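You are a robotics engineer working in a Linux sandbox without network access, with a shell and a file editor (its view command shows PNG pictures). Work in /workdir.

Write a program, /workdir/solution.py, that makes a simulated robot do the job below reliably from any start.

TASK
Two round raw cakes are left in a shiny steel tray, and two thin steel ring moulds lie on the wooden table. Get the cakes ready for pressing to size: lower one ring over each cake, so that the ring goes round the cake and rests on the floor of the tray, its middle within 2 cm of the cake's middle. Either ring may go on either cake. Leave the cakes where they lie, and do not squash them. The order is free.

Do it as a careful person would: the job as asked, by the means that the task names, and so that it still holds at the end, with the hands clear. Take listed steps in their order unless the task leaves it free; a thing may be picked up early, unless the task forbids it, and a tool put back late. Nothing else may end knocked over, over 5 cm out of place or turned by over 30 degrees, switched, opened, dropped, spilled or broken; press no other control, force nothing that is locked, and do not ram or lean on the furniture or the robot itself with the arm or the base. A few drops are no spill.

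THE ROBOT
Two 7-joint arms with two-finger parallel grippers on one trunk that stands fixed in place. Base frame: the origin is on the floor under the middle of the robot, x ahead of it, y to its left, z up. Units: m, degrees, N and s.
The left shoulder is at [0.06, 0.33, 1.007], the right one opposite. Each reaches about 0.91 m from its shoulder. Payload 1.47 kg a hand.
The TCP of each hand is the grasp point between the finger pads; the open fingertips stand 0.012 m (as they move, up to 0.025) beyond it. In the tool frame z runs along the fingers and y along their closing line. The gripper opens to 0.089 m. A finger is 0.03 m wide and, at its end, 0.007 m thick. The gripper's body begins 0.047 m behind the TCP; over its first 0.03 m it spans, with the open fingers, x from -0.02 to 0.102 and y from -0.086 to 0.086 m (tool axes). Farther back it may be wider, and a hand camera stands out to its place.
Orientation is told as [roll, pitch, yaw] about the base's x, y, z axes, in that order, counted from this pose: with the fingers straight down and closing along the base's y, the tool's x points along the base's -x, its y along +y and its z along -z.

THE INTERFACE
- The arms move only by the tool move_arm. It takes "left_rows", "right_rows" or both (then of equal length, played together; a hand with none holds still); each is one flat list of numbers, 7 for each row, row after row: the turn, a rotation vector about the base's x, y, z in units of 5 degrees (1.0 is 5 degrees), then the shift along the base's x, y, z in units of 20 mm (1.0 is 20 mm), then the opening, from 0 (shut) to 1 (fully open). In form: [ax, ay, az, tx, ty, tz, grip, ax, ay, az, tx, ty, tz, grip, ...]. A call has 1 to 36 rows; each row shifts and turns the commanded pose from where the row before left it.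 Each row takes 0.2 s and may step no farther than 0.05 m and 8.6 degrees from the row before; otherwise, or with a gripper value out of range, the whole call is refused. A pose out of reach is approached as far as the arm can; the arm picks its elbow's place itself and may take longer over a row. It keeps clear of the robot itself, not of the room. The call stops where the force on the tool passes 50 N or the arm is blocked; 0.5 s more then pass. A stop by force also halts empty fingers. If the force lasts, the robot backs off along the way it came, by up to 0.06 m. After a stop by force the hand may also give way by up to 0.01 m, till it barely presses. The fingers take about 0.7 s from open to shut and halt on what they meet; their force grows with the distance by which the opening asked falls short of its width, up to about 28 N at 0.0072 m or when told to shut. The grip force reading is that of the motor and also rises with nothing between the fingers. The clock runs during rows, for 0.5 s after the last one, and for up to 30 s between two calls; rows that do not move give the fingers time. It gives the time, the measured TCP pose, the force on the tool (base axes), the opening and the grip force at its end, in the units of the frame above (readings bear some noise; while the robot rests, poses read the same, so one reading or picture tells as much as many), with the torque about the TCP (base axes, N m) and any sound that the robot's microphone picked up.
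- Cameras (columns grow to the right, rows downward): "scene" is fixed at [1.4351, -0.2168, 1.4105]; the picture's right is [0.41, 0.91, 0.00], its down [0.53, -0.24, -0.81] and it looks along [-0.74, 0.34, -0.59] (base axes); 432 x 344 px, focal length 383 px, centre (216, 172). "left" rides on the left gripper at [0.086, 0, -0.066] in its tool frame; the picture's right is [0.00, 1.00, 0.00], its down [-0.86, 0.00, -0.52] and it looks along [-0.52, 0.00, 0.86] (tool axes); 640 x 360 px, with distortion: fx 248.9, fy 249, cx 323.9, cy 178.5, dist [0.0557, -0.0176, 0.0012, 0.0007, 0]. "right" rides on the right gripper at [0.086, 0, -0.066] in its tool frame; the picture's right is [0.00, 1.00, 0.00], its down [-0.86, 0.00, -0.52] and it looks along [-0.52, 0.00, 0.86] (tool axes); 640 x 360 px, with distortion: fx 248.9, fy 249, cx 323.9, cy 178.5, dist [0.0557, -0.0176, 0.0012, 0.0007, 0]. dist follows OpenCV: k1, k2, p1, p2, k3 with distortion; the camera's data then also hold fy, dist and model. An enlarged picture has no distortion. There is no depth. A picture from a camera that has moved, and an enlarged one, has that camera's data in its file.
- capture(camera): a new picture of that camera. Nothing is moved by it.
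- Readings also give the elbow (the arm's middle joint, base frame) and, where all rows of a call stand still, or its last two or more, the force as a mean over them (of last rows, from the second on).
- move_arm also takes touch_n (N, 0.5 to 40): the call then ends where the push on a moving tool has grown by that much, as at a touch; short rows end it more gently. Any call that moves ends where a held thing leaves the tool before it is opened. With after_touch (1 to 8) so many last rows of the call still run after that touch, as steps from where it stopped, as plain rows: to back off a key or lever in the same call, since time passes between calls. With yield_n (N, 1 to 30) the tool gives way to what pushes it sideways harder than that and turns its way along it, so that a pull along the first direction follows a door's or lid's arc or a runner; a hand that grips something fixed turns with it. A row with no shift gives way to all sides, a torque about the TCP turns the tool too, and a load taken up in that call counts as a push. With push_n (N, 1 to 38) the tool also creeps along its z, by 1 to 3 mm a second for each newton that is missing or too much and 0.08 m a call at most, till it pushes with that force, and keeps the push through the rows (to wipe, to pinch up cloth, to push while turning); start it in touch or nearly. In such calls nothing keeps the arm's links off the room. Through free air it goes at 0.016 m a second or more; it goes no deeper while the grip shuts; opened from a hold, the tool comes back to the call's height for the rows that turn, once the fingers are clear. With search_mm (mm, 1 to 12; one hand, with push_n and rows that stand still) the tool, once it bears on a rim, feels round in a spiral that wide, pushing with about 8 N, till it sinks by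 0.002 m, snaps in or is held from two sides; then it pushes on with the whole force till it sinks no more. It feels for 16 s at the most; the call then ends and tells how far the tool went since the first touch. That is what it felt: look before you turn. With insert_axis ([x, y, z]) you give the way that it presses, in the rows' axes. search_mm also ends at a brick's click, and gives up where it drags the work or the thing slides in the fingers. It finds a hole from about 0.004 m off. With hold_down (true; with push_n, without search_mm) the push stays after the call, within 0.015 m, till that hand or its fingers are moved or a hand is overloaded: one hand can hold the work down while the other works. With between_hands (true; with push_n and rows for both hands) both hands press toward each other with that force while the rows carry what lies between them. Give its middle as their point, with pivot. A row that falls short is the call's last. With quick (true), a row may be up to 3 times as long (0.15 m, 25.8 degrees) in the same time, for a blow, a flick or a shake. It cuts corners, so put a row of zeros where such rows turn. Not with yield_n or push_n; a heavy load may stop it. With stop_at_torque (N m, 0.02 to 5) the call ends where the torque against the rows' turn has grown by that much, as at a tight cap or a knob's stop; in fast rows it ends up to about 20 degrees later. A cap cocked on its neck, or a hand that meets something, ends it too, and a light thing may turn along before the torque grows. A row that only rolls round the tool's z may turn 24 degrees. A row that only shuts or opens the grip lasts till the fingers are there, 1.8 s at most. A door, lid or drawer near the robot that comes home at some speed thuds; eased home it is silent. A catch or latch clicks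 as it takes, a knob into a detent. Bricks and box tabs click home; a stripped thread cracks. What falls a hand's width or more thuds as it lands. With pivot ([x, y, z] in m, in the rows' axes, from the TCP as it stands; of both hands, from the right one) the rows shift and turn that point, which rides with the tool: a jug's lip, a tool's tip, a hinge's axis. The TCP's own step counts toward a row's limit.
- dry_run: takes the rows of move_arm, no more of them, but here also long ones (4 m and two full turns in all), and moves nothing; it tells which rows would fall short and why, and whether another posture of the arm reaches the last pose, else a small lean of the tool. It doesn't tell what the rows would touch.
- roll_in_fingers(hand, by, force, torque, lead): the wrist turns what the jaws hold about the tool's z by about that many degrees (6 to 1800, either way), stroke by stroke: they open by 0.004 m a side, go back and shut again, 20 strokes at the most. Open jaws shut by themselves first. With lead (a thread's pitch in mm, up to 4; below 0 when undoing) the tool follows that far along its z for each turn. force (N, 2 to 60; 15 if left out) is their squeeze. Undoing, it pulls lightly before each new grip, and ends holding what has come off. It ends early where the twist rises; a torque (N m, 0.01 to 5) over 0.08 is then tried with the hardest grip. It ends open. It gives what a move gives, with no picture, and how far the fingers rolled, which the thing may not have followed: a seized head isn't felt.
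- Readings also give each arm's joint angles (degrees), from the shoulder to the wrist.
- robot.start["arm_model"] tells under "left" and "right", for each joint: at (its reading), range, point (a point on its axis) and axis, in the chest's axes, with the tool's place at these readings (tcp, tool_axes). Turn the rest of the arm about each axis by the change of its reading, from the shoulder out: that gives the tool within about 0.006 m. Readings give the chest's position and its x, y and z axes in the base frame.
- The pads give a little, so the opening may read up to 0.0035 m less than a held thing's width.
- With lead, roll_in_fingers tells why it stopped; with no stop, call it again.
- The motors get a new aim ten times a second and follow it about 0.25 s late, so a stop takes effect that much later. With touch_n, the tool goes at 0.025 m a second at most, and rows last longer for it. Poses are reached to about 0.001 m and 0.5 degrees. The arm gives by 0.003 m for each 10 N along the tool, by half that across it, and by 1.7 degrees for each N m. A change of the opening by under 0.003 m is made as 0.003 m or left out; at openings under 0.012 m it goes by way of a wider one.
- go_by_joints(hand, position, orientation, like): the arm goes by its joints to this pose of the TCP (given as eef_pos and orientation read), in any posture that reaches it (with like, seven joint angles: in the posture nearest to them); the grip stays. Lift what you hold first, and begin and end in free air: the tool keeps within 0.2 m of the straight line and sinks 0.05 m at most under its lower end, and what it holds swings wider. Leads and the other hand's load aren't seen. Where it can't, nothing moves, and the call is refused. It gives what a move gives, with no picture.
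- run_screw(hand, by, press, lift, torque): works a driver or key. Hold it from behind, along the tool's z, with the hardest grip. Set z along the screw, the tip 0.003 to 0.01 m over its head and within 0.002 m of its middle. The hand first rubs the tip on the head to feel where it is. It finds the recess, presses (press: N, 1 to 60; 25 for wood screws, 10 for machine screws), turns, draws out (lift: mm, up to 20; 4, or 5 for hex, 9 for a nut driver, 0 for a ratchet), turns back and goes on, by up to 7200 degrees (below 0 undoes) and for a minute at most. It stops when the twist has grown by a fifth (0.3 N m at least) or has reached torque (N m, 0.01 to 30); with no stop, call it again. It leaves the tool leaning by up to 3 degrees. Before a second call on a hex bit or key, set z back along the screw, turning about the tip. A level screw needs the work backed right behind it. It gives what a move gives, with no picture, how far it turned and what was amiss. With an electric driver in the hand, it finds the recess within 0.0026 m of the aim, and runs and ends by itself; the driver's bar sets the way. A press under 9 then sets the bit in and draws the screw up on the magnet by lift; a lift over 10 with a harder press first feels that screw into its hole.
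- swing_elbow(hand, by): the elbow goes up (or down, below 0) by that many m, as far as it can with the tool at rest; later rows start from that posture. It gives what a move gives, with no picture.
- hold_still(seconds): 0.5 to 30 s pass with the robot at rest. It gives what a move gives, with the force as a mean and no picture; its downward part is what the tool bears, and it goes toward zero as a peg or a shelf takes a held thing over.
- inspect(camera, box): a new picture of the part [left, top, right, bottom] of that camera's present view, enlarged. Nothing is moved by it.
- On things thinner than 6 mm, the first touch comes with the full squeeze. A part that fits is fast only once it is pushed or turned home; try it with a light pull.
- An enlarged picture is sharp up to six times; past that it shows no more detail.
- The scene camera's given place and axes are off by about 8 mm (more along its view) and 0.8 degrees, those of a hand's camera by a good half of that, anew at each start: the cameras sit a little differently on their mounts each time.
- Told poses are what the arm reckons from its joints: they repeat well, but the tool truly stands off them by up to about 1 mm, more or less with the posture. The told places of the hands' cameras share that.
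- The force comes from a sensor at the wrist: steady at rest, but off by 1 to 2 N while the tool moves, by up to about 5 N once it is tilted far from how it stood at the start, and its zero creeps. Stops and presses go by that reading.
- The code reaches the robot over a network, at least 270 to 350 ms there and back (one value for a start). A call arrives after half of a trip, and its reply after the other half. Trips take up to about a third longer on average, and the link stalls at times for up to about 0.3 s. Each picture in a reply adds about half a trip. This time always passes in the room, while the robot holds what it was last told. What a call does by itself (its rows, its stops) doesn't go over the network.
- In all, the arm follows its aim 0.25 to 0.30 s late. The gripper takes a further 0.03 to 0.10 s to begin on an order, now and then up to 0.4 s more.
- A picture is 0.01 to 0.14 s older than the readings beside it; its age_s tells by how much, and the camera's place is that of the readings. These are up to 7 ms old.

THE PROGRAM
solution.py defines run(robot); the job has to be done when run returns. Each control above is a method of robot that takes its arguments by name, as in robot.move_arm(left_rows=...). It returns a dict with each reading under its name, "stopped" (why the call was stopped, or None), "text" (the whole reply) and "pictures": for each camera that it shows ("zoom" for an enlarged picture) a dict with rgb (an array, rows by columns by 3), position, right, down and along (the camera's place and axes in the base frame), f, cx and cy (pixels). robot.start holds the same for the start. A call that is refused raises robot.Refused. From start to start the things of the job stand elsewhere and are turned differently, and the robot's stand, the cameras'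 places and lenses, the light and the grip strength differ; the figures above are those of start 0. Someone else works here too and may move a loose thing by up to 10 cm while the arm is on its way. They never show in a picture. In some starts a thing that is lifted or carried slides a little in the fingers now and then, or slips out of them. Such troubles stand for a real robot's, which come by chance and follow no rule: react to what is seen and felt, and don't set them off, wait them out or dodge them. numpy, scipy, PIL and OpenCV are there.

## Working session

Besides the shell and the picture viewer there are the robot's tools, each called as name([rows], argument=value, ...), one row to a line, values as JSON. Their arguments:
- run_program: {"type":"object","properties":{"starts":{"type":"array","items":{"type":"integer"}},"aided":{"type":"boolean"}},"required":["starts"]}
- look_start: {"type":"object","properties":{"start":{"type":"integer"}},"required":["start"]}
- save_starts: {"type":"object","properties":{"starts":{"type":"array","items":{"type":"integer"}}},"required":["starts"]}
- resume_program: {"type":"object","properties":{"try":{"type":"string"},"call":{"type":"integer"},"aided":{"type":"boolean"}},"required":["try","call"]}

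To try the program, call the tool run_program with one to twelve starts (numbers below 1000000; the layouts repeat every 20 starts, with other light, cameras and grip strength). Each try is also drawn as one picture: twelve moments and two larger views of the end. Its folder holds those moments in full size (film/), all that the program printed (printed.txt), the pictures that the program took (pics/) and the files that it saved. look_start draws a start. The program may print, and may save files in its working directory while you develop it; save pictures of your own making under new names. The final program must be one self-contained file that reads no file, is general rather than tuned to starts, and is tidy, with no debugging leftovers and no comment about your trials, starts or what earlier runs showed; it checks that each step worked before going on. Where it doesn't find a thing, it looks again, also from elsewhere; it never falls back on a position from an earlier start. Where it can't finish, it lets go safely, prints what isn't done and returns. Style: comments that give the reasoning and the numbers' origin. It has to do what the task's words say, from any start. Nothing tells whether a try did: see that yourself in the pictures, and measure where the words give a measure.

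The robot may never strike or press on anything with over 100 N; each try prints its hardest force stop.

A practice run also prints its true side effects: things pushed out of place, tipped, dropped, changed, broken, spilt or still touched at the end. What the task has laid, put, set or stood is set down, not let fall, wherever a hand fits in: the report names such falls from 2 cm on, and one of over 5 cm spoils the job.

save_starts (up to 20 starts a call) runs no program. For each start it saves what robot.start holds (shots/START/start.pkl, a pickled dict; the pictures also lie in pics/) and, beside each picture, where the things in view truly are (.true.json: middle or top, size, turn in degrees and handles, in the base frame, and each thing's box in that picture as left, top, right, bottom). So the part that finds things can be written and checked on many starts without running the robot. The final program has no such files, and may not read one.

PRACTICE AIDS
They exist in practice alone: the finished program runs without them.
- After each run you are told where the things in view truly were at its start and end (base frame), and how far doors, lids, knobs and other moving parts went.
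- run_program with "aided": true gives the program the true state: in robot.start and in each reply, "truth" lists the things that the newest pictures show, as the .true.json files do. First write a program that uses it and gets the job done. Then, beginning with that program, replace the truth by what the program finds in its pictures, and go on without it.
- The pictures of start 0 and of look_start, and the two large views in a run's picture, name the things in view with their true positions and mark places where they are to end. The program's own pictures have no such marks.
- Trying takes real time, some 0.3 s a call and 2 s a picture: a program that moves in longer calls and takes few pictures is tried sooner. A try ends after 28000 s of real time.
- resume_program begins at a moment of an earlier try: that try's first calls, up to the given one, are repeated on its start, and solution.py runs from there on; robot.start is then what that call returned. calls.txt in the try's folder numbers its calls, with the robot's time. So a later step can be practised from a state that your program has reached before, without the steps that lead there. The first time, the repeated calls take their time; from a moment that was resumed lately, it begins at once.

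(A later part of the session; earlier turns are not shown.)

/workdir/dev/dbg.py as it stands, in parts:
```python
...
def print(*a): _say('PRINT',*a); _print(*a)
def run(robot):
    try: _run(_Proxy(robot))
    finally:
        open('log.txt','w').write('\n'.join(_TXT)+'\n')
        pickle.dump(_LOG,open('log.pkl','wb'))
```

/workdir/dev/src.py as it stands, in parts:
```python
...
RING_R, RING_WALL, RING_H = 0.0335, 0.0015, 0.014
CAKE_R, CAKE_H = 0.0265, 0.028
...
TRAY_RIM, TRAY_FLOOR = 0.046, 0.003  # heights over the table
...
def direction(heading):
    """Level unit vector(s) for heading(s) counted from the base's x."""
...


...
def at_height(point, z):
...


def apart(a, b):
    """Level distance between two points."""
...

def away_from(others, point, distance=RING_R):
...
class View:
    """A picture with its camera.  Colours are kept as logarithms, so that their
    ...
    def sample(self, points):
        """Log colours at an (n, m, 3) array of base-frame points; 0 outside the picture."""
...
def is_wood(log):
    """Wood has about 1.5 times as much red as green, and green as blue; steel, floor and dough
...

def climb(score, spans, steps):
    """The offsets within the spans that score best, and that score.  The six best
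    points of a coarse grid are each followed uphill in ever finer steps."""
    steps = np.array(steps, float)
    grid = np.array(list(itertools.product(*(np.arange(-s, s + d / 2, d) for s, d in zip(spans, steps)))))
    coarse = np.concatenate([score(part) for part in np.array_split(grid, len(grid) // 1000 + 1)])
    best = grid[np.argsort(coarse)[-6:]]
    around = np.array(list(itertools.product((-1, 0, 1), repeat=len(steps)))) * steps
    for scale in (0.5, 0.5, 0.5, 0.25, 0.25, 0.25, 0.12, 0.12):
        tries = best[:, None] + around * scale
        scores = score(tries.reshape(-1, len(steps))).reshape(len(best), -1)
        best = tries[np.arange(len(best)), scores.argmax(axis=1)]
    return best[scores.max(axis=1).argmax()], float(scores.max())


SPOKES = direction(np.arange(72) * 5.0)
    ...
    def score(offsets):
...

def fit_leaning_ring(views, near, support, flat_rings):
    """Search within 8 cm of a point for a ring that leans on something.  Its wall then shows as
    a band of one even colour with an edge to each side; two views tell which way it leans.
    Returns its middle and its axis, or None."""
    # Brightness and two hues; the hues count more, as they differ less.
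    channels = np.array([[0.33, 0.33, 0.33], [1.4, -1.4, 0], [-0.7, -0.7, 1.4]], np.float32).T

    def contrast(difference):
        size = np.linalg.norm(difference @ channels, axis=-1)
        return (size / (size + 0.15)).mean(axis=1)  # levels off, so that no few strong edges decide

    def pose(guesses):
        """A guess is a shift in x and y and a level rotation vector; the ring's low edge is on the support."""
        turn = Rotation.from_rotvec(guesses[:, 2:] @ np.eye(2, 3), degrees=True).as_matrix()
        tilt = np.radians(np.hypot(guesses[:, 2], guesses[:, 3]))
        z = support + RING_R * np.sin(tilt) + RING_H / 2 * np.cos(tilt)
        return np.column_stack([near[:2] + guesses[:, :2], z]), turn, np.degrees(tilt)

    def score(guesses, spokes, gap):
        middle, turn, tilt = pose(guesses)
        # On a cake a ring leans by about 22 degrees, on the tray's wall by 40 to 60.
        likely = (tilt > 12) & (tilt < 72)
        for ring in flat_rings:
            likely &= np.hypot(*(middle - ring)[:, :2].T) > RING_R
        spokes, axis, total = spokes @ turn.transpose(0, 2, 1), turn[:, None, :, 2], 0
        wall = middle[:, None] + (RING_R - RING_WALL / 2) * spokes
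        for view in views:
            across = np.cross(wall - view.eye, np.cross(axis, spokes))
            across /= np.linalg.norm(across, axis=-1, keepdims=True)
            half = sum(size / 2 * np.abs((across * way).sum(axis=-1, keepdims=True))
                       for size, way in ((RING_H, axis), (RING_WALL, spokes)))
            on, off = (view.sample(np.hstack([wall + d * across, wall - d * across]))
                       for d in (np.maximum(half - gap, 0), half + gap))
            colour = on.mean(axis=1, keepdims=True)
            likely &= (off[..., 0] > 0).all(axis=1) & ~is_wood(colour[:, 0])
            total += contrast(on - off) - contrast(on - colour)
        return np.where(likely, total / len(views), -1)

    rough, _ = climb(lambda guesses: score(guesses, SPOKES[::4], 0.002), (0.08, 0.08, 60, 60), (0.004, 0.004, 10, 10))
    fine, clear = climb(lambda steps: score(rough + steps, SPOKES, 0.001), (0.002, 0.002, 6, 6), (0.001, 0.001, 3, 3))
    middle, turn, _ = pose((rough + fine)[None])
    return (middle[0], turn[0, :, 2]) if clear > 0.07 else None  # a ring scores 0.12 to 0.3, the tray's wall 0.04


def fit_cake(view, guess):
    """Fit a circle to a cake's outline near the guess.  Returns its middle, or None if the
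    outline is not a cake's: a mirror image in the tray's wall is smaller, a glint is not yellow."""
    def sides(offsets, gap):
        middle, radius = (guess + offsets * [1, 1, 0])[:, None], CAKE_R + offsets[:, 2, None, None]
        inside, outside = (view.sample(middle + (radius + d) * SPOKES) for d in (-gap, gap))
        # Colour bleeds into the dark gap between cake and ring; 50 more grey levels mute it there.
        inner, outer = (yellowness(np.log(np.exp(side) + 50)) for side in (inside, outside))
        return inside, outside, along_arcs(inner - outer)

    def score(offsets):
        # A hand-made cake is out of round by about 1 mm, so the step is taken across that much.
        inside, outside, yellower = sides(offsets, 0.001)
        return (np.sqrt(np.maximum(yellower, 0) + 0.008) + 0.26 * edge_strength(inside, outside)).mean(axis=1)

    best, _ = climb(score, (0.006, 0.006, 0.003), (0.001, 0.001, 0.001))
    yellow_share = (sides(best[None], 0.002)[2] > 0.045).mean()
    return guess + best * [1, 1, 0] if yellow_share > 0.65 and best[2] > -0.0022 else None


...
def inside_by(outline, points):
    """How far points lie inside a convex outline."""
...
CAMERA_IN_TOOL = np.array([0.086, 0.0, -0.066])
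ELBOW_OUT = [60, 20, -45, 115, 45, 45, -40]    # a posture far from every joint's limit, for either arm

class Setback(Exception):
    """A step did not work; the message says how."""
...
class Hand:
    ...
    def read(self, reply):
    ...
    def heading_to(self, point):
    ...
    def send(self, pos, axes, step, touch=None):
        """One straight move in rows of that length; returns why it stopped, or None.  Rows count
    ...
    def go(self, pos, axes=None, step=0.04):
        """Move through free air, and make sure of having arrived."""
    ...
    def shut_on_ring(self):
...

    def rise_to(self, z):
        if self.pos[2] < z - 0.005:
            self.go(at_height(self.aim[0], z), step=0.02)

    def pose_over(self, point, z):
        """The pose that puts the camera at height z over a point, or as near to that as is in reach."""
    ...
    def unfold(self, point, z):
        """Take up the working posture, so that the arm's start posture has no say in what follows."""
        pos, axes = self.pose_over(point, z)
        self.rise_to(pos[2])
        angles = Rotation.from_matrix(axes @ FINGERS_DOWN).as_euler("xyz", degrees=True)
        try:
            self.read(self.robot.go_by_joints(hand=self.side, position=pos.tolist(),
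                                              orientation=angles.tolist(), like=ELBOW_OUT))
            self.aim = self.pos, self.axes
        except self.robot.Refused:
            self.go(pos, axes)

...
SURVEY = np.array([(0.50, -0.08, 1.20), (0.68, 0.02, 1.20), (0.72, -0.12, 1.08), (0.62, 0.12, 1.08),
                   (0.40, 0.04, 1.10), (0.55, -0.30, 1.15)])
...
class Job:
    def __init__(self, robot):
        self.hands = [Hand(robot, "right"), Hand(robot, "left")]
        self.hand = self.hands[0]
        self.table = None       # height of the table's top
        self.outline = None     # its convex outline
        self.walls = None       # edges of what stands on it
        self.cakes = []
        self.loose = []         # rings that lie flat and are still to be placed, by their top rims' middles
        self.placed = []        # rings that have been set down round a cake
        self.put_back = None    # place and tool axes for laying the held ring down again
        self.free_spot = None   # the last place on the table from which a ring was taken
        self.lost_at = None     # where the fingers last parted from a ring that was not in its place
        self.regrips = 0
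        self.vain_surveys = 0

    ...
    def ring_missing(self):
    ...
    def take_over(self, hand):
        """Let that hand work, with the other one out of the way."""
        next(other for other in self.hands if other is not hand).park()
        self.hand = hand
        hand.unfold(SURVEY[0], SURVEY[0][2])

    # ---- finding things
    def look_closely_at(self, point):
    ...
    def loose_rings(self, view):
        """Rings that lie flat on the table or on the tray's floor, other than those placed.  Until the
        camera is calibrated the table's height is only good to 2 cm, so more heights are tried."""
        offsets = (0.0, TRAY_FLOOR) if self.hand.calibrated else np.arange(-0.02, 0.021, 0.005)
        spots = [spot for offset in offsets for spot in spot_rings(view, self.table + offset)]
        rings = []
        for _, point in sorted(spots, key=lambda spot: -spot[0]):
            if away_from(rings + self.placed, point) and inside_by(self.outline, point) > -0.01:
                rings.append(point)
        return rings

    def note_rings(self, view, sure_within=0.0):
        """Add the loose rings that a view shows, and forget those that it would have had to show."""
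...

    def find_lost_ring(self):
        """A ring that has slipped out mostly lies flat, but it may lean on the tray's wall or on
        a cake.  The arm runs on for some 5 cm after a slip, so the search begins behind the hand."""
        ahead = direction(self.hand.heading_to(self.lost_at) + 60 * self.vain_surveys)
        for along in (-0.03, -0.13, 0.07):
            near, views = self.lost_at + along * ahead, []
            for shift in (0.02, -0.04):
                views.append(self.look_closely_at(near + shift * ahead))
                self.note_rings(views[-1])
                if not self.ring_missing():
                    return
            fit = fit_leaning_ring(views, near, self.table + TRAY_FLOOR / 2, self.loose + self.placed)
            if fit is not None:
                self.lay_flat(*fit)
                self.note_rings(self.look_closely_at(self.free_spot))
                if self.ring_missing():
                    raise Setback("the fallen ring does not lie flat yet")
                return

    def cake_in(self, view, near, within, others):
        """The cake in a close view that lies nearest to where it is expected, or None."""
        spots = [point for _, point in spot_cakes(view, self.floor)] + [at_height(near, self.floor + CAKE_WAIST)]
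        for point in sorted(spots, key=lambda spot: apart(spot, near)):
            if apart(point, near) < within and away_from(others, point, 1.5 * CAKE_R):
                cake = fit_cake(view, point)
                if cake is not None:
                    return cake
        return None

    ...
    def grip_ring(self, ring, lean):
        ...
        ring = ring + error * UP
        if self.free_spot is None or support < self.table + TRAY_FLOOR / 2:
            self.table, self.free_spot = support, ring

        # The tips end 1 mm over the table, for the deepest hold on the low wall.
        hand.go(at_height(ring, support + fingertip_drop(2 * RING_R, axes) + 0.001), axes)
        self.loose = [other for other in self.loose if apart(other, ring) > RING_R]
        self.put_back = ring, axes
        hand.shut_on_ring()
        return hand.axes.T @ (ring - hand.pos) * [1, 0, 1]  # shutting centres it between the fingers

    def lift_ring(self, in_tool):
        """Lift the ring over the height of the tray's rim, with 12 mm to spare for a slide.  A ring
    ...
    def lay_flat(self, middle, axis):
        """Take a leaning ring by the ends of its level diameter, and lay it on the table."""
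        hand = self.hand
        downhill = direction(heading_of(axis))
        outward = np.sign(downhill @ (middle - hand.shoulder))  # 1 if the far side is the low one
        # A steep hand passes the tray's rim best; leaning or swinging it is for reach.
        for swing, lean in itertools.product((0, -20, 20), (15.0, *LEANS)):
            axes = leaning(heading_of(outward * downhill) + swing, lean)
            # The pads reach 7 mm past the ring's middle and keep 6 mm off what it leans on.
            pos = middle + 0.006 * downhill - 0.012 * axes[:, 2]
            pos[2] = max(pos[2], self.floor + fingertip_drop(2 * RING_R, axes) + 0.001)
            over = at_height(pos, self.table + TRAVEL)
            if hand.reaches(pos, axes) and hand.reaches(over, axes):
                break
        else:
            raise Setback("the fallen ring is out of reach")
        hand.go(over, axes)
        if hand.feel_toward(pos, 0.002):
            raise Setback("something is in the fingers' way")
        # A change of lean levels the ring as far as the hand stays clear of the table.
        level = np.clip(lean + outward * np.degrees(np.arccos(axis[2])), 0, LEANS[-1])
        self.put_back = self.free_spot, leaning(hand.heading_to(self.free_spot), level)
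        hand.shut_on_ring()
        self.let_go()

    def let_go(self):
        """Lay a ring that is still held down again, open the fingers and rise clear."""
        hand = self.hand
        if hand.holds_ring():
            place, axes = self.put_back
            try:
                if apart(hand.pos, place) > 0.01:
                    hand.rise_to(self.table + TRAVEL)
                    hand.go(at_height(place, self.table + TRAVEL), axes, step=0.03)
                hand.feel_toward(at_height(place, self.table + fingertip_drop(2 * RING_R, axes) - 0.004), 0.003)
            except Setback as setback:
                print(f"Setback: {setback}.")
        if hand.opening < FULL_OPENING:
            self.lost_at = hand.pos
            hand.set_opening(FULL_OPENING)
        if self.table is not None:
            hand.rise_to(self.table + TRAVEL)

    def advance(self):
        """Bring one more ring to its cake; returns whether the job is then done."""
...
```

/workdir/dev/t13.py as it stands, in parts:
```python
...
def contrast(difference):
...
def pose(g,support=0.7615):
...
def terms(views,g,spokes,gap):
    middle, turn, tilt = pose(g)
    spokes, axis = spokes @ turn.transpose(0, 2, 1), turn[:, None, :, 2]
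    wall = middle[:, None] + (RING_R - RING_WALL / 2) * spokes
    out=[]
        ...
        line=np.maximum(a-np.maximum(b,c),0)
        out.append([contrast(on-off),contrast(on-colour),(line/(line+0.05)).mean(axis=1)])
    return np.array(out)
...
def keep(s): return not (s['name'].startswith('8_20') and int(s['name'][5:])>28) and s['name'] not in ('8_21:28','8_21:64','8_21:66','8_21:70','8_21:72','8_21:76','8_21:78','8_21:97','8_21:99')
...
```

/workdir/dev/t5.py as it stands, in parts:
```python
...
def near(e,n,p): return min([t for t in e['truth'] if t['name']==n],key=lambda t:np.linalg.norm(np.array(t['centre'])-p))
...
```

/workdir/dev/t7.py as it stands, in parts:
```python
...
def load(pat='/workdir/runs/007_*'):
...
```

```bash
cd /workdir/dev && cat > t14.py <<'E'
from t13 import *
def climbk(score,spans,steps,k,excl=None):
    steps = np.array(steps, float)
    grid = np.array(list(itertools.product(*(np.arange(-s, s + d / 2, d) for s, d in zip(spans, steps)))))
    grid=grid[(np.hypot(grid[:,2],grid[:,3])>12)&(np.hypot(grid[:,2],grid[:,3])<66)]
    coarse = np.concatenate([score(part) for part in np.array_split(grid, len(grid) // 1000 + 1)])
    order=np.argsort(-coarse)[:k]
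    best = grid[order]
    around = np.array(list(itertools.product((-1, 0, 1), repeat=len(steps)))) * steps
    for scale in (0.5, 0.5, 0.5, 0.25, 0.25, 0.25, 0.12, 0.12):
        tries = best[:, None] + around * scale
        scores = score(tries.reshape(-1, len(steps))).reshape(len(best), -1)
        best = tries[np.arange(len(best)), scores.argmax(axis=1)]
    return best,scores.max(axis=1)
W=float(sys.argv[1])
def one(s):
    V=[View(*p) for p in s['pics']]; c=s['c']; near=np.r_[s['near'][:2],0,0]; t0=time.time()
    def sc(g,sp,gap):
        g=g+near
        t=terms(V,g,sp,gap).mean(axis=0); tilt=np.hypot(g[:,2],g[:,3]); ok=(tilt>12)&(tilt<66)
        for r in s['flat']: ok&=np.hypot(*(g[:,:2]-r[:2]).T)>RING_R
        return np.where(ok,t[0]-t[1]+W*t[2],-1)
    B,v=climbk(lambda g:sc(g,SPOKES[::4],0.0015),(0.08,0.08,60,60),(0.004,0.004,10,10),100)
    f=sc(B,SPOKES,0.0015); good=np.hypot(*(B+near-np.r_[c[:2],0,0])[:,:2].T)<0.005; far=np.hypot(*(B+near-np.r_[c[:2],0,0])[:,:2].T)>0.02
    k=f.argmax()
    return s['name'],s['tilt'],'in' if np.abs(s['c']-s['near'])[:2].max()<0.08 else 'OUT','first good',np.argmax(good) if good.any() else None,'good %.2f bad %.2f'%(f[good].max(initial=0),f[far].max(initial=0)),np.round((B[k]+near-np.r_[c[:2],0,0])*[1000,1000,1,1]).astype(int),'%.0fs'%(time.time()-t0)
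if __name__=='__main__':
    S=[s for s in pickle.load(open('lean.pkl','rb')) if keep(s)]
    for o in Pool(2).imap(one,S): print(*o)
E
OMP_NUM_THREADS=1 python t14.py 0.4
```

```text
7_20:14 54 in first good 0 good 0.26 bad 0.10 [  1   0 -38  39] 4s
7_20:23 22 in first good 0 good 0.32 bad 0.09 [  0   1  14 -20] 4s
7_21:14 55 in first good 0 good 0.44 bad 0.18 [  0  -1  39 -38] 4s
7_21:23 45 in first good 0 good 0.37 bad 0.19 [  0   0 -31  31] 4s
7_22:14 44 in first good 0 good 0.25 bad 0.10 [ -2   0 -32  30] 4s
7_23:23 59 in first good 1 good 0.38 bad 0.18 [ -1   2  40 -40] 4s
7_25:14 60 in first good 0 good 0.32 bad 0.20 [  1  -2  44 -42] 4s
7_25:23 23 in first good 0 good 0.31 bad 0.12 [  1  -1  10 -22] 4s
7_27:14 40 in first good 0 good 0.37 bad 0.20 [  0  -1 -29  26] 4s
7_27:23 47 in first good 0 good 0.26 bad 0.17 [ -2   0 -34  31] 4s
7_29:23 21 in first good 0 good 0.37 bad 0.11 [  0   1  10 -19] 4s
8_20:14 17 in first good 0 good 0.27 bad 0.18 [  0  -1 -12  10] 4s
8_20:28 25 in first good 0 good 0.26 bad 0.24 [  0   0  19 -21] 4s
8_21:24 22 in first good 0 good 0.31 bad 0.11 [  0  -2  19 -11] 4s
8_21:40 22 in first good 2 good 0.25 bad 0.17 [  0  -2  20 -10] 4s
8_21:42 22 OUT first good None good 0.00 bad 0.15 [  83 -148   41   42] 4s
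8_21:44 22 OUT first good None good 0.00 bad 0.02 [-24  96  19 -62] 4s
8_21:52 22 in first good 0 good 0.21 bad 0.17 [-1 -2 19 -9] 4s
8_21:60 23 in first good 1 good 0.15 bad 0.12 [  0  -1  -2 -21] 4s
8_21:62 23 OUT first good None good 0.00 bad 0.22 [ 188 -150   26   50] 4s
8_21:68 23 in first good 2 good 0.15 bad 0.15 [  0  -1  -4 -20] 4s
8_21:74 23 OUT first good None good 0.00 bad 0.24 [ 189 -167  -18   55] 4s
8_21:80 23 in first good 0 good 0.26 bad 0.12 [  0  -2  -4 -22] 4s
8_21:93 22 in first good 1 good 0.20 bad 0.13 [  0  -1   1 -22] 5s
8_21:95 22 OUT first good None good 0.00 bad 0.22 [ 169 -160    5   60] 4s
8_21:101 22 in first good 0 good 0.33 bad 0.16 [  0  -1  -2 -19] 4s
8_22:18 43 in first good 0 good 0.29 bad 0.21 [ -1   2 -31  29] 4s
8_23:14 46 in first good 0 good 0.38 bad 0.20 [  0   2 -32  32] 4s
8_25:14 55 in first good 0 good 0.29 bad 0.14 [  1  -1  40 -40] 4s
8_25:41 25 in first good 0 good 0.29 bad 0.23 [  3   0  10 -24] 4s
8_27:14 20 in first good 0 good 0.33 bad 0.09 [ 0 -1 -6 18] 4s
```

```bash
cd /workdir/dev && cat > t15.py <<'E'
from t13 import *
from t14 import climbk
def con(d):
    size = np.linalg.norm(d @ channels, axis=-1); return size / (size + 0.15)
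def terms2(views,g,spokes,gap):
    middle, turn, tilt = pose(g)
    spokes, axis = spokes @ turn.transpose(0, 2, 1), turn[:, None, :, 2]
    wall = middle[:, None] + (RING_R - RING_WALL / 2) * spokes
    out=[]; n=spokes.shape[1]
    for view in views:
        across = np.cross(wall - view.eye, np.cross(axis, spokes))
        across /= np.linalg.norm(across, axis=-1, keepdims=True)
        half = sum(size / 2 * np.abs((across * way).sum(axis=-1, keepdims=True)) for size, way in ((RING_H, axis), (RING_WALL, spokes)))
        on, off = (view.sample(np.hstack([wall + d * across, wall - d * across])) for d in (np.maximum(half - gap, 0), half + gap))
        colour = on.mean(axis=1, keepdims=True)
        rim=wall+RING_H/2*axis
        a,b,c=(view.sample(rim+d*across)[...,2] for d in (0,-0.001-gap,0.001+gap))
        line=np.maximum(a-np.maximum(b,c),0)
        e=con(on-off).reshape(len(g),2,n); d=con(on-colour).reshape(len(g),2,n)
        out.append([e.mean(axis=1),e.min(axis=1),d.mean(axis=1),line/(line+0.05)])
    return np.array(out)
def one(s):
    V=[View(*p) for p in s['pics']]; c=s['c']; near=np.r_[s['near'][:2],0,0]
    def sc(g,sp,gap):
        g=g+near
        t=terms(V,g,sp,gap).mean(axis=0); tilt=np.hypot(g[:,2],g[:,3]); ok=(tilt>12)&(tilt<66)
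        for r in s['flat']: ok&=np.hypot(*(g[:,:2]-r[:2]).T)>RING_R
        return np.where(ok,t[0]-t[1]+0.4*t[2],-1)
    B,v=climbk(lambda g:sc(g,SPOKES[::4],0.0015),(0.08,0.08,60,60),(0.004,0.004,10,10),200)
    d=np.hypot(*(B+near-np.r_[c[:2],0,0])[:,:2].T)
    return s['name'],d,terms2(V,B+near,SPOKES,0.0015),terms2(V,B+near,SPOKES,0.001),B+near
if __name__=='__main__':
    S=[s for s in pickle.load(open('lean.pkl','rb')) if keep(s)]
    pickle.dump(Pool(2).map(one,S),open('lean2.pkl','wb'))
E
OMP_NUM_THREADS=1 python t15.py 0.4; cat > t16.py <<'E'
import pickle,numpy as np,itertools
R=pickle.load(open('lean2.pkl','rb'))
res=[]
for gi,wd,wl,arcs,keep,vm,em in itertools.product((2,3),(0.5,1.0),(0.3,0.5,0.8),(12,),(12,9,6,4),('mean','max'),(0,1)):
    G=[];Bd=[]
    for r in R:
        t=r[gi]; s=t[:,em]-wd*t[:,2]+wl*t[:,3]
        s=s.reshape(*s.shape[:2],arcs,-1).mean(axis=-1)
        s=s.mean(axis=0) if vm=='mean' else s.max(axis=0)
        f=np.sort(s,axis=1)[:,:keep].mean(axis=1)
        if (r[1]<0.005).any(): G.append(f[r[1]<0.005].max())
        if (r[1]>0.02).any(): Bd.append(f[r[1]>0.02].max())
    G=np.sort(G);Bd=np.sort(Bd)
    res.append(((G[:4].mean()-Bd[-4:].mean())/(np.median(G)-np.median(Bd)),gi,wd,wl,keep,vm,em,np.round(G[:4],2),np.round(np.median(G),2),np.round(Bd[-4:],2)))
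for r in sorted(res,key=lambda r:-r[0])[:14]: print(round(r[0],2),*r[1:])
E
python t16.py
```

```text
34.63 3 1.0 0.8 9 max 0 [0.21 0.23 0.24 0.25] 0.33 [0.46 0.47 0.47 0.48]
20.62 2 1.0 0.5 9 max 0 [0.24 0.25 0.27 0.27] 0.35 [0.48 0.48 0.48 0.48]
11.24 3 1.0 0.8 6 max 0 [0.14 0.14 0.16 0.17] 0.26 [0.45 0.46 0.46 0.47]
10.65 3 1.0 0.8 4 max 0 [0.09 0.11 0.11 0.13] 0.2 [0.44 0.44 0.44 0.46]
8.23 2 1.0 0.8 9 max 0 [0.28 0.28 0.31 0.32] 0.41 [0.54 0.55 0.57 0.58]
8.05 2 1.0 0.3 12 max 0 [0.24 0.27 0.27 0.28] 0.35 [0.48 0.48 0.5  0.51]
7.67 2 0.5 0.3 6 max 0 [0.36 0.38 0.39 0.42] 0.44 [0.5  0.51 0.51 0.51]
5.36 2 0.5 0.3 4 max 0 [0.31 0.35 0.36 0.38] 0.42 [0.49 0.49 0.49 0.5 ]
4.99 2 1.0 0.8 4 max 0 [0.15 0.18 0.19 0.19] 0.3 [0.48 0.48 0.48 0.48]
4.85 2 1.0 0.5 6 max 0 [0.18 0.19 0.21 0.21] 0.28 [0.48 0.48 0.48 0.48]
4.75 2 1.0 0.8 6 max 0 [0.2  0.24 0.25 0.25] 0.34 [0.48 0.48 0.49 0.49]
4.06 2 1.0 0.3 9 max 0 [0.18 0.22 0.22 0.22] 0.29 [0.48 0.48 0.48 0.48]
3.65 2 1.0 0.5 4 max 0 [0.13 0.14 0.15 0.16] 0.23 [0.48 0.48 0.48 0.48]
3.26 2 1.0 0.3 6 max 0 [0.14 0.15 0.16 0.17] 0.24 [0.48 0.48 0.48 0.48]
```

```bash
cd /workdir/dev && python - <<'E'
import re
s=open('t13.py').read()
s=s.replace("out.append([contrast(on-off),contrast(on-colour),","out.append([contrast(on-off)-10*~((off[...,0]>0).all(axis=1)&~is_wood(colour[:,0])),contrast(on-colour),")
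open('t13.py','w').write(s)
s=open('t15.py').read()
s=s.replace("    d=np.hypot(*(B+near","    B=B[sc(B,SPOKES,0.002)>-1]\n    d=np.hypot(*(B+near")
open('t15.py','w').write(s)
s=open('t16.py').read()
s=s.replace("/(np.median(G)-np.median(Bd))","/(np.median(G)-np.median(Bd)+1e-9)*(np.median(G)>np.median(Bd))")
open('t16.py','w').write(s)
E
OMP_NUM_THREADS=1 python t15.py 0.4; python t16.py
```

```text
0.12 2 1.0 0.3 12 max 1 [0.19 0.19 0.22 0.22] 0.29 [0.16 0.18 0.18 0.19]
0.1 3 1.0 0.3 12 max 1 [0.11 0.12 0.12 0.13] 0.21 [0.07 0.11 0.11 0.12]
0.06 3 1.0 0.3 9 max 1 [0.05 0.06 0.08 0.08] 0.14 [0.01 0.06 0.06 0.09]
0.04 2 1.0 0.3 9 max 1 [0.12 0.12 0.14 0.16] 0.22 [0.1  0.13 0.14 0.14]
0.03 2 1.0 0.3 12 max 0 [0.24 0.27 0.27 0.28] 0.35 [0.25 0.26 0.26 0.27]
0.02 2 1.0 0.5 12 max 1 [0.24 0.25 0.29 0.29] 0.37 [0.24 0.26 0.27 0.27]
-0.03 3 1.0 0.5 12 max 1 [0.16 0.17 0.19 0.2 ] 0.28 [0.18 0.18 0.19 0.2 ]
-0.03 2 1.0 0.3 9 max 0 [0.18 0.22 0.22 0.22] 0.29 [0.21 0.21 0.22 0.22]
-0.04 3 1.0 0.3 12 max 0 [0.17 0.19 0.2  0.2 ] 0.28 [0.18 0.19 0.21 0.21]
-0.04 3 1.0 0.3 9 max 0 [0.13 0.15 0.15 0.16] 0.23 [0.14 0.14 0.16 0.18]
-0.05 2 1.0 0.3 12 mean 1 [0.06 0.07 0.07 0.12] 0.19 [0.03 0.11 0.11 0.13]
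-0.06 2 0.5 0.3 12 max 1 [0.41 0.41 0.43 0.44] 0.49 [0.36 0.45 0.46 0.47]
-0.08 3 0.5 0.3 12 max 1 [0.33 0.34 0.37 0.37] 0.42 [0.28 0.4  0.41 0.41]
-0.09 3 1.0 0.3 12 mean 1 [-0.02 -0.01 -0.01  0.06] 0.12 [-0.05  0.04  0.04  0.07]
```

```bash
cd /workdir/dev && cp src.py src_v2.py && python - <<'E'
s=open('src.py').read()
a=s.index("def fit_leaning_ring"); b=s.index("def fit_cake")
s=s[:a]+'''def fit_leaning_ring(views, near, support, flat_rings):
    """Search within 8 cm of a point for a ring that leans on something.  Its wall shows as a band
    of one even colour with an edge to each side, and its rim as a light line; two views tell
    which way it leans.  Returns its middle and its axis, or None."""
    # Brightness and two hues; the hues count more, as they differ less.
    channels = np.array([[0.33, 0.33, 0.33], [1.4, -1.4, 0], [-0.7, -0.7, 1.4]], np.float32).T
    gap = 0.0015  # about two pixels: how far to each side of an edge its colours are taken

    def contrast(difference):
        size = np.linalg.norm(difference @ channels, axis=-1)
        return size / (size + 0.15)  # levels off, so that no few strong edges decide

    def pose(guesses):
        """A guess is a shift in x and y and a level rotation vector; the ring's low edge is on the support."""
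        turn = Rotation.from_rotvec(guesses[:, 2:] @ np.eye(2, 3), degrees=True).as_matrix()
        tilt = np.radians(np.hypot(guesses[:, 2], guesses[:, 3]))
        z = support + RING_R * np.sin(tilt) + RING_H / 2 * np.cos(tilt)
        return np.column_stack([near[:2] + guesses[:, :2], z]), turn, np.degrees(tilt)

    def score(guesses):
        middle, turn, tilt = pose(guesses)
        # On a cake a ring leans by about 22 degrees, on the tray's wall by 40 to 60.
        likely = (tilt > 12) & (tilt < 66)
        for ring in flat_rings:
            likely &= np.hypot(*(middle - ring)[:, :2].T) > RING_R
        spokes, axis, arcs = SPOKES[::2] @ turn.transpose(0, 2, 1), turn[:, None, :, 2], []
        wall = middle[:, None] + (RING_R - RING_WALL / 2) * spokes
        for view in views:
            across = np.cross(wall - view.eye, np.cross(axis, spokes))
            across /= np.linalg.norm(across, axis=-1, keepdims=True)
            half = sum(size / 2 * np.abs((across * way).sum(axis=-1, keepdims=True))
                       for size, way in ((RING_H, axis), (RING_WALL, spokes)))
            on, off = (np.array([view.sample(wall + d * across), view.sample(wall - d * across)])
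                       for d in (np.maximum(half - gap, 0), half + gap))
            colour = on.mean(axis=(0, 2))
            likely &= (off[..., 0] > 0).all(axis=(0, 2)) & ~is_wood(colour)
            band = contrast(on - off).min(axis=0) - contrast(on - colour[:, None]).mean(axis=0)
            rim, *sides = (view.sample(wall + RING_H / 2 * axis + d * across)[..., 2] for d in (0, -0.0025, 0.0025))
            line = np.maximum(rim - np.maximum(*sides), 0)
            arcs.append((band + 0.3 * line / (line + 0.05)).reshape(len(wall), 12, -1).mean(axis=2))
        # Each arc counts by its better view, since glare or a finger may hide it in the other.
        return np.where(likely, np.max(arcs, axis=0).mean(axis=1), -1)

    best, clear = climb(score, (0.08, 0.08, 60, 60), (0.004, 0.004, 10, 10), tracks=60)
    middle, turn, _ = pose(best[None])
    return (middle[0], turn[0, :, 2]) if clear > 0.19 else None  # a ring scores 0.2 to 0.4, the tray's wall less


'''+s[b:]
s=s.replace('''def climb(score, spans, steps):
    """The offsets within the spans that score best, and that score.  The six best
    points of a coarse grid are each followed uphill in ever finer steps."""''','''def climb(score, spans, steps, tracks=6):
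    """The offsets within the spans that score best, and that score.  The best few
    points of a coarse grid are each followed uphill in ever finer steps."""''').replace("grid[np.argsort(coarse)[-6:]]","grid[np.argsort(coarse)[-tracks:]]")
open('src.py','w').write(s)
E
cat > t17.py <<'E'
import pickle,time,src
from src import *
from t13 import keep
from multiprocessing import Pool
_c=src.climb; last=[0]
def cl(*a,**k):
    r=_c(*a,**k); last[0]=r; return r
src.climb=cl
def one(s):
    V=[View(*p) for p in s['pics']]; t=time.time()
    r=fit_leaning_ring(V,s['near'],0.7615,s['flat']); b,v=last[0]; t=time.time()-t
    fit_leaning_ring(V,s['near'],0.7615,s['flat']+[s['c']]); 
    return s['name'],s['tilt'],'in' if np.abs(s['c']-s['near'])[:2].max()<0.08 else 'OUT',np.round((b[:2]+s['near'][:2]-s['c'][:2])*1000).astype(int),round(np.hypot(*b[2:])),'%.2f bad %.2f'%(v,last[0][1]),'%.0fs'%t
if __name__=='__main__':
    S=[s for s in pickle.load(open('lean.pkl','rb')) if keep(s)]
    for o in Pool(2).imap(one,S): print(*o)
E
OMP_NUM_THREADS=1 python t17.py
```

```text
7_20:14 54 in [0 1] 55 0.32 bad 0.14 9s
7_20:23 22 in [1 0] 21 0.33 bad 0.07 9s
7_21:14 55 in [ 0 -1] 54 0.47 bad 0.14 9s
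7_21:23 45 in [ 0 -1] 43 0.37 bad 0.04 9s
7_22:14 44 in [-2  0] 42 0.27 bad 0.10 10s
7_23:23 59 in [-2  1] 59 0.39 bad 0.15 9s
7_25:14 60 in [ 1 -2] 61 0.33 bad 0.18 10s
7_25:23 23 in [ 1 -1] 26 0.30 bad 0.12 10s
7_27:14 40 in [ 0 -1] 39 0.38 bad 0.10 10s
7_27:23 47 in [-1 -1] 44 0.26 bad 0.03 10s
7_29:23 21 in [0 1] 21 0.40 bad 0.17 10s
8_20:14 17 in [0 1] 15 0.25 bad 0.17 10s
8_20:28 25 in [0 0] 25 0.28 bad 0.12 10s
8_21:24 22 in [ 0 -2] 22 0.31 bad 0.07 9s
8_21:40 22 in [-1 -1] 25 0.27 bad 0.16 10s
8_21:42 22 OUT [  77 -103] 66 0.10 bad 0.10 9s
8_21:44 22 OUT [-42  30] 59 0.08 bad 0.08 9s
8_21:52 22 in [ 0 -2] 25 0.23 bad 0.18 9s
8_21:60 23 in [ 0 -2] 20 0.23 bad 0.15 10s
8_21:62 23 OUT [ 190 -162] 51 0.24 bad 0.24 9s
8_21:68 23 in [ 0 -1] 20 0.23 bad 0.16 9s
8_21:74 23 OUT [ 198 -165] 60 0.23 bad 0.23 9s
8_21:80 23 in [ 1 -2] 25 0.27 bad 0.14 9s
8_21:93 22 in [ 1 -2] 24 0.24 bad 0.08 9s
8_21:95 22 OUT [ 170 -162] 51 0.23 bad 0.23 10s
8_21:101 22 in [-1 -1] 22 0.37 bad 0.10 10s
8_22:18 43 in [-1  1] 42 0.28 bad 0.06 10s
8_23:14 46 in [-1  2] 44 0.35 bad 0.07 10s
8_25:14 55 in [ 1 -1] 57 0.33 bad 0.07 10s
8_25:41 25 in [ 3 -1] 27 0.35 bad 0.19 10s
8_27:14 20 in [-1  0] 20 0.29 bad 0.07 10s
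```

```bash
cd /workdir/dev && python - <<'E'
s=open('src.py').read()
def rep(a,b):
    global s
    assert s.count(a)==1,(s.count(a),a)
    s=s.replace(a,b)
rep("if clear > 0.19 else None  # a ring scores 0.2 to 0.4, the tray's wall less","if clear > 0.2 else None  # a ring scores about 0.3, a tray's wall 0.15")
rep("ELBOW_OUT = [60, 20, -45, 115, 45, 45, -40]    # a posture far from every joint's limit, for either arm",
"""# From the arm's model: with the elbow 40 degrees out, neither shoulder nor wrist ever
# comes straight, where joints would spin off to their limits.  It suits either arm.
ELBOW_OUT = [-70, 42, 110, 130, -60, 50, 40]""")
rep('''    def rise_to(self, z):
        if self.pos[2] < z - 0.005:
            self.go(at_height(self.aim[0], z), step=0.02)
''','''    def rise_to(self, z, slack=0.005):
        if self.pos[2] < z - 0.005:
            self.send(at_height(self.aim[0], z), self.aim[1], 0.02)
        if self.pos[2] < z - slack:
            raise Setback(f"the {self.side} arm cannot rise")
''')
rep('''        """Take up the working posture, so that the arm's start posture has no say in what follows."""
        pos, axes = self.pose_over(point, z)
        self.rise_to(pos[2])
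''','''        """Take up the working posture, so that the arm's present one has no say in what follows."""
        pos, axes = self.pose_over(point, z)
        self.rise_to(pos[2], slack=0.15)  # still high enough for the 5 cm that a move by joints may sink
''')
rep('''        self.hand = hand
        hand.unfold(SURVEY[0], SURVEY[0][2])
''','''        self.hand = hand
        hand.unfold(SURVEY[0], SURVEY[0][2])
''')
rep('''            if away_from(rings + self.placed, point) and inside_by(self.outline, point) > -0.01:
                rings.append(point)
''','''            # A ring that overlaps a cake cannot lie flat, though from some sides it looks so.
            askew = any(0.008 < apart(cake, point) < RING_R + CAKE_R - 0.004 for cake in self.cakes)
            if away_from(rings + self.placed, point) and inside_by(self.outline, point) > -0.01 and not askew:
                rings.append(point)
''')
a=s.index("    def find_lost_ring"); b=s.index("    def cake_in")
s=s[:a]+'''    def find_lost_ring(self):
        """A ring that has slipped out mostly lies flat, but it may lean on the tray's wall or on
        a cake.  The arm runs on for some 5 cm after a slip, so the search begins behind the hand;
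        each further search crosses that place in another direction."""
        ahead = direction(self.hand.heading_to(self.lost_at) + 120 * self.searches)
        self.searches += 1
        for along in (-0.03, -0.13, 0.07):
            near, views = self.lost_at + along * ahead, []
            for shift in (0.02, -0.04):
                views.append(self.look_closely_at(near + shift * ahead))
                self.note_rings(views[-1])
                if not self.ring_missing():
                    return
            fit = fit_leaning_ring(views, near, self.table + TRAY_FLOOR / 2, self.loose + self.placed)
            if fit is not None and self.lay_flat(*fit):
                self.note_rings(self.look_closely_at(self.free_spot))
                if self.ring_missing():
                    raise Setback("the fallen ring does not lie flat yet")
                return

'''+s[b:]
rep('''        """Take a leaning ring by the ends of its level diameter, and lay it on the table."""''',
'''        """Take a leaning ring by the ends of its level diameter, and lay it on the table.
        Returns whether it was in reach."""''')
rep('''            raise Setback("the fallen ring is out of reach")
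''','''            return False
''')
rep('''        hand.shut_on_ring()
        self.let_go()
''','''        hand.shut_on_ring()
        self.let_go()
        return True
''')
rep('''            self.lost_at = hand.pos
            hand.set_opening''','''            self.lost_at, self.searches = hand.pos, 0
            hand.set_opening''')
rep('''        self.regrips = 0
''','''        self.searches = 0       # how often it has been looked for there
        self.regrips = 0
''')
a=s.index("def run(robot)")
s=s[:a]+'''def run(robot):
    job = Job(robot)
    done = False
    try:
        job.take_over(job.hand)
        for _ in range(24):  # two rounds do the job; the rest are for setbacks
            try:
                done = job.advance()
            except (Setback, robot.Refused) as setback:
                print(f"Setback: {setback}.")
                job.let_go()
                job.take_over(job.hand)
            if done or job.vain_surveys >= 3:
                break
        job.hand.rise_to(job.hand.shoulder[2], slack=0.15)
    except (Setback, robot.Refused) as setback:
        print(f"Stopping: {setback}.")
    if not done:
        print(f"Not done: {2 - len(job.placed)} of the 2 rings are still to be set round a cake, "
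              "and the last check has not been passed.")
'''
open('src.py','w').write(s)
E
cd .. && cat dev/src.py dev/dbg.py dev/exp2.py > solution.py
```

```text
(no output)
```

run_program(starts=[20,21,23], aided=true)

```text
start 20: the program ran to its end; ended at 334 s after 169 calls; force stops 0; side effects: none; picture: runs/009_start20/film.png
truly, at the start (base frame, m): ring mould middle [0.501, -0.021, 0.767], turned 77.0 degrees; tray bottom top [0.841, 0.217, 0.763], turned -44.0 degrees; ring mould middle [0.594, -0.123, 0.767], turned -51.0 degrees; raw cake middle [0.671, 0.159, 0.777]; raw cake middle [0.771, 0.059, 0.775]; dough lump middle [0.772, -0.195, 0.771]
truly, at the end (base frame, m): ring mould middle [0.627, 0.132, 0.77], turned -29.0 degrees; tray bottom top [0.841, 0.217, 0.763], turned -44.0 degrees; ring mould middle [0.773, 0.06, 0.77], turned -75.0 degrees; raw cake middle [0.628, 0.132, 0.777]; raw cake middle [0.771, 0.059, 0.775]; steel tray middle [0.841, 0.217, 0.783], turned -44.0 degrees; dough lump middle [0.772, -0.195, 0.771]
Setback: TEST DROP beyond False -0.012.
Setback: the ring is no longer where it lay.
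Setback: the ring has been moved.
Setback: a cake is not to be seen where it lay.
Setback: TEST DROP rim True 0.133.
Both rings lie round their cakes, 2 and 1 mm off the middle.

start 21: the program ran to its end; ended at 300 s after 136 calls; force stops 0; side effects: none; picture: runs/009_start21/film.png
truly, at the start (base frame, m): ring mould middle [0.466, -0.033, 0.767], turned 107.0 degrees; tray bottom top [0.876, 0.111, 0.763], turned -44.0 degrees; ring mould middle [0.597, -0.179, 0.767], turned -98.0 degrees; raw cake middle [0.707, 0.053, 0.777]; raw cake middle [0.806, -0.047, 0.775]
truly, at the end (base frame, m): ring mould middle [0.706, 0.053, 0.77], turned 91.0 degrees; tray bottom top [0.876, 0.111, 0.763], turned -44.0 degrees; ring mould middle [0.808, -0.045, 0.77], turned -121.0 degrees; raw cake middle [0.707, 0.053, 0.777]; raw cake middle [0.806, -0.047, 0.775]; steel tray middle [0.876, 0.111, 0.783], turned -44.0 degrees; dough lump middle [0.808, -0.301, 0.771]
Setback: TEST DROP cake True 0.022.
Setback: TEST DROP cake True 0.044.
Both rings lie round their cakes, 1 and 1 mm off the middle.

start 23: the program ran to its end; ended at 323 s after 158 calls; force stops 0; side effects: none; picture: runs/009_start23/film.png
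truly, at the start (base frame, m): ring mould middle [0.401, -0.012, 0.767], turned -145.0 degrees; tray bottom top [0.805, 0.111, 0.763], turned -44.0 degrees; ring mould middle [0.473, -0.116, 0.767], turned -156.0 degrees; raw cake middle [0.636, 0.053, 0.777]; raw cake middle [0.736, -0.047, 0.775]; dough lump middle [0.737, -0.301, 0.771]; steel tray middle [0.805, 0.111, 0.783], turned -44.0 degrees
truly, at the end (base frame, m): ring mould middle [0.637, 0.052, 0.77], turned 179.0 degrees; tray bottom top [0.805, 0.111, 0.763], turned -44.0 degrees; ring mould middle [0.736, -0.045, 0.77], turned -120.0 degrees; raw cake middle [0.636, 0.053, 0.777]; raw cake middle [0.736, -0.047, 0.775]; steel tray middle [0.805, 0.111, 0.783], turned -44.0 degrees; dough lump middle [0.737, -0.301, 0.771]
Setback: the ring is no longer where it lay.
Setback: the ring has been moved.
Setback: TEST DROP rim False 0.116.
Setback: TEST DROP beyond False -0.012.
Setback: the ring has been moved.
Both rings lie round their cakes, 0 and 0 mm off the middle.
```

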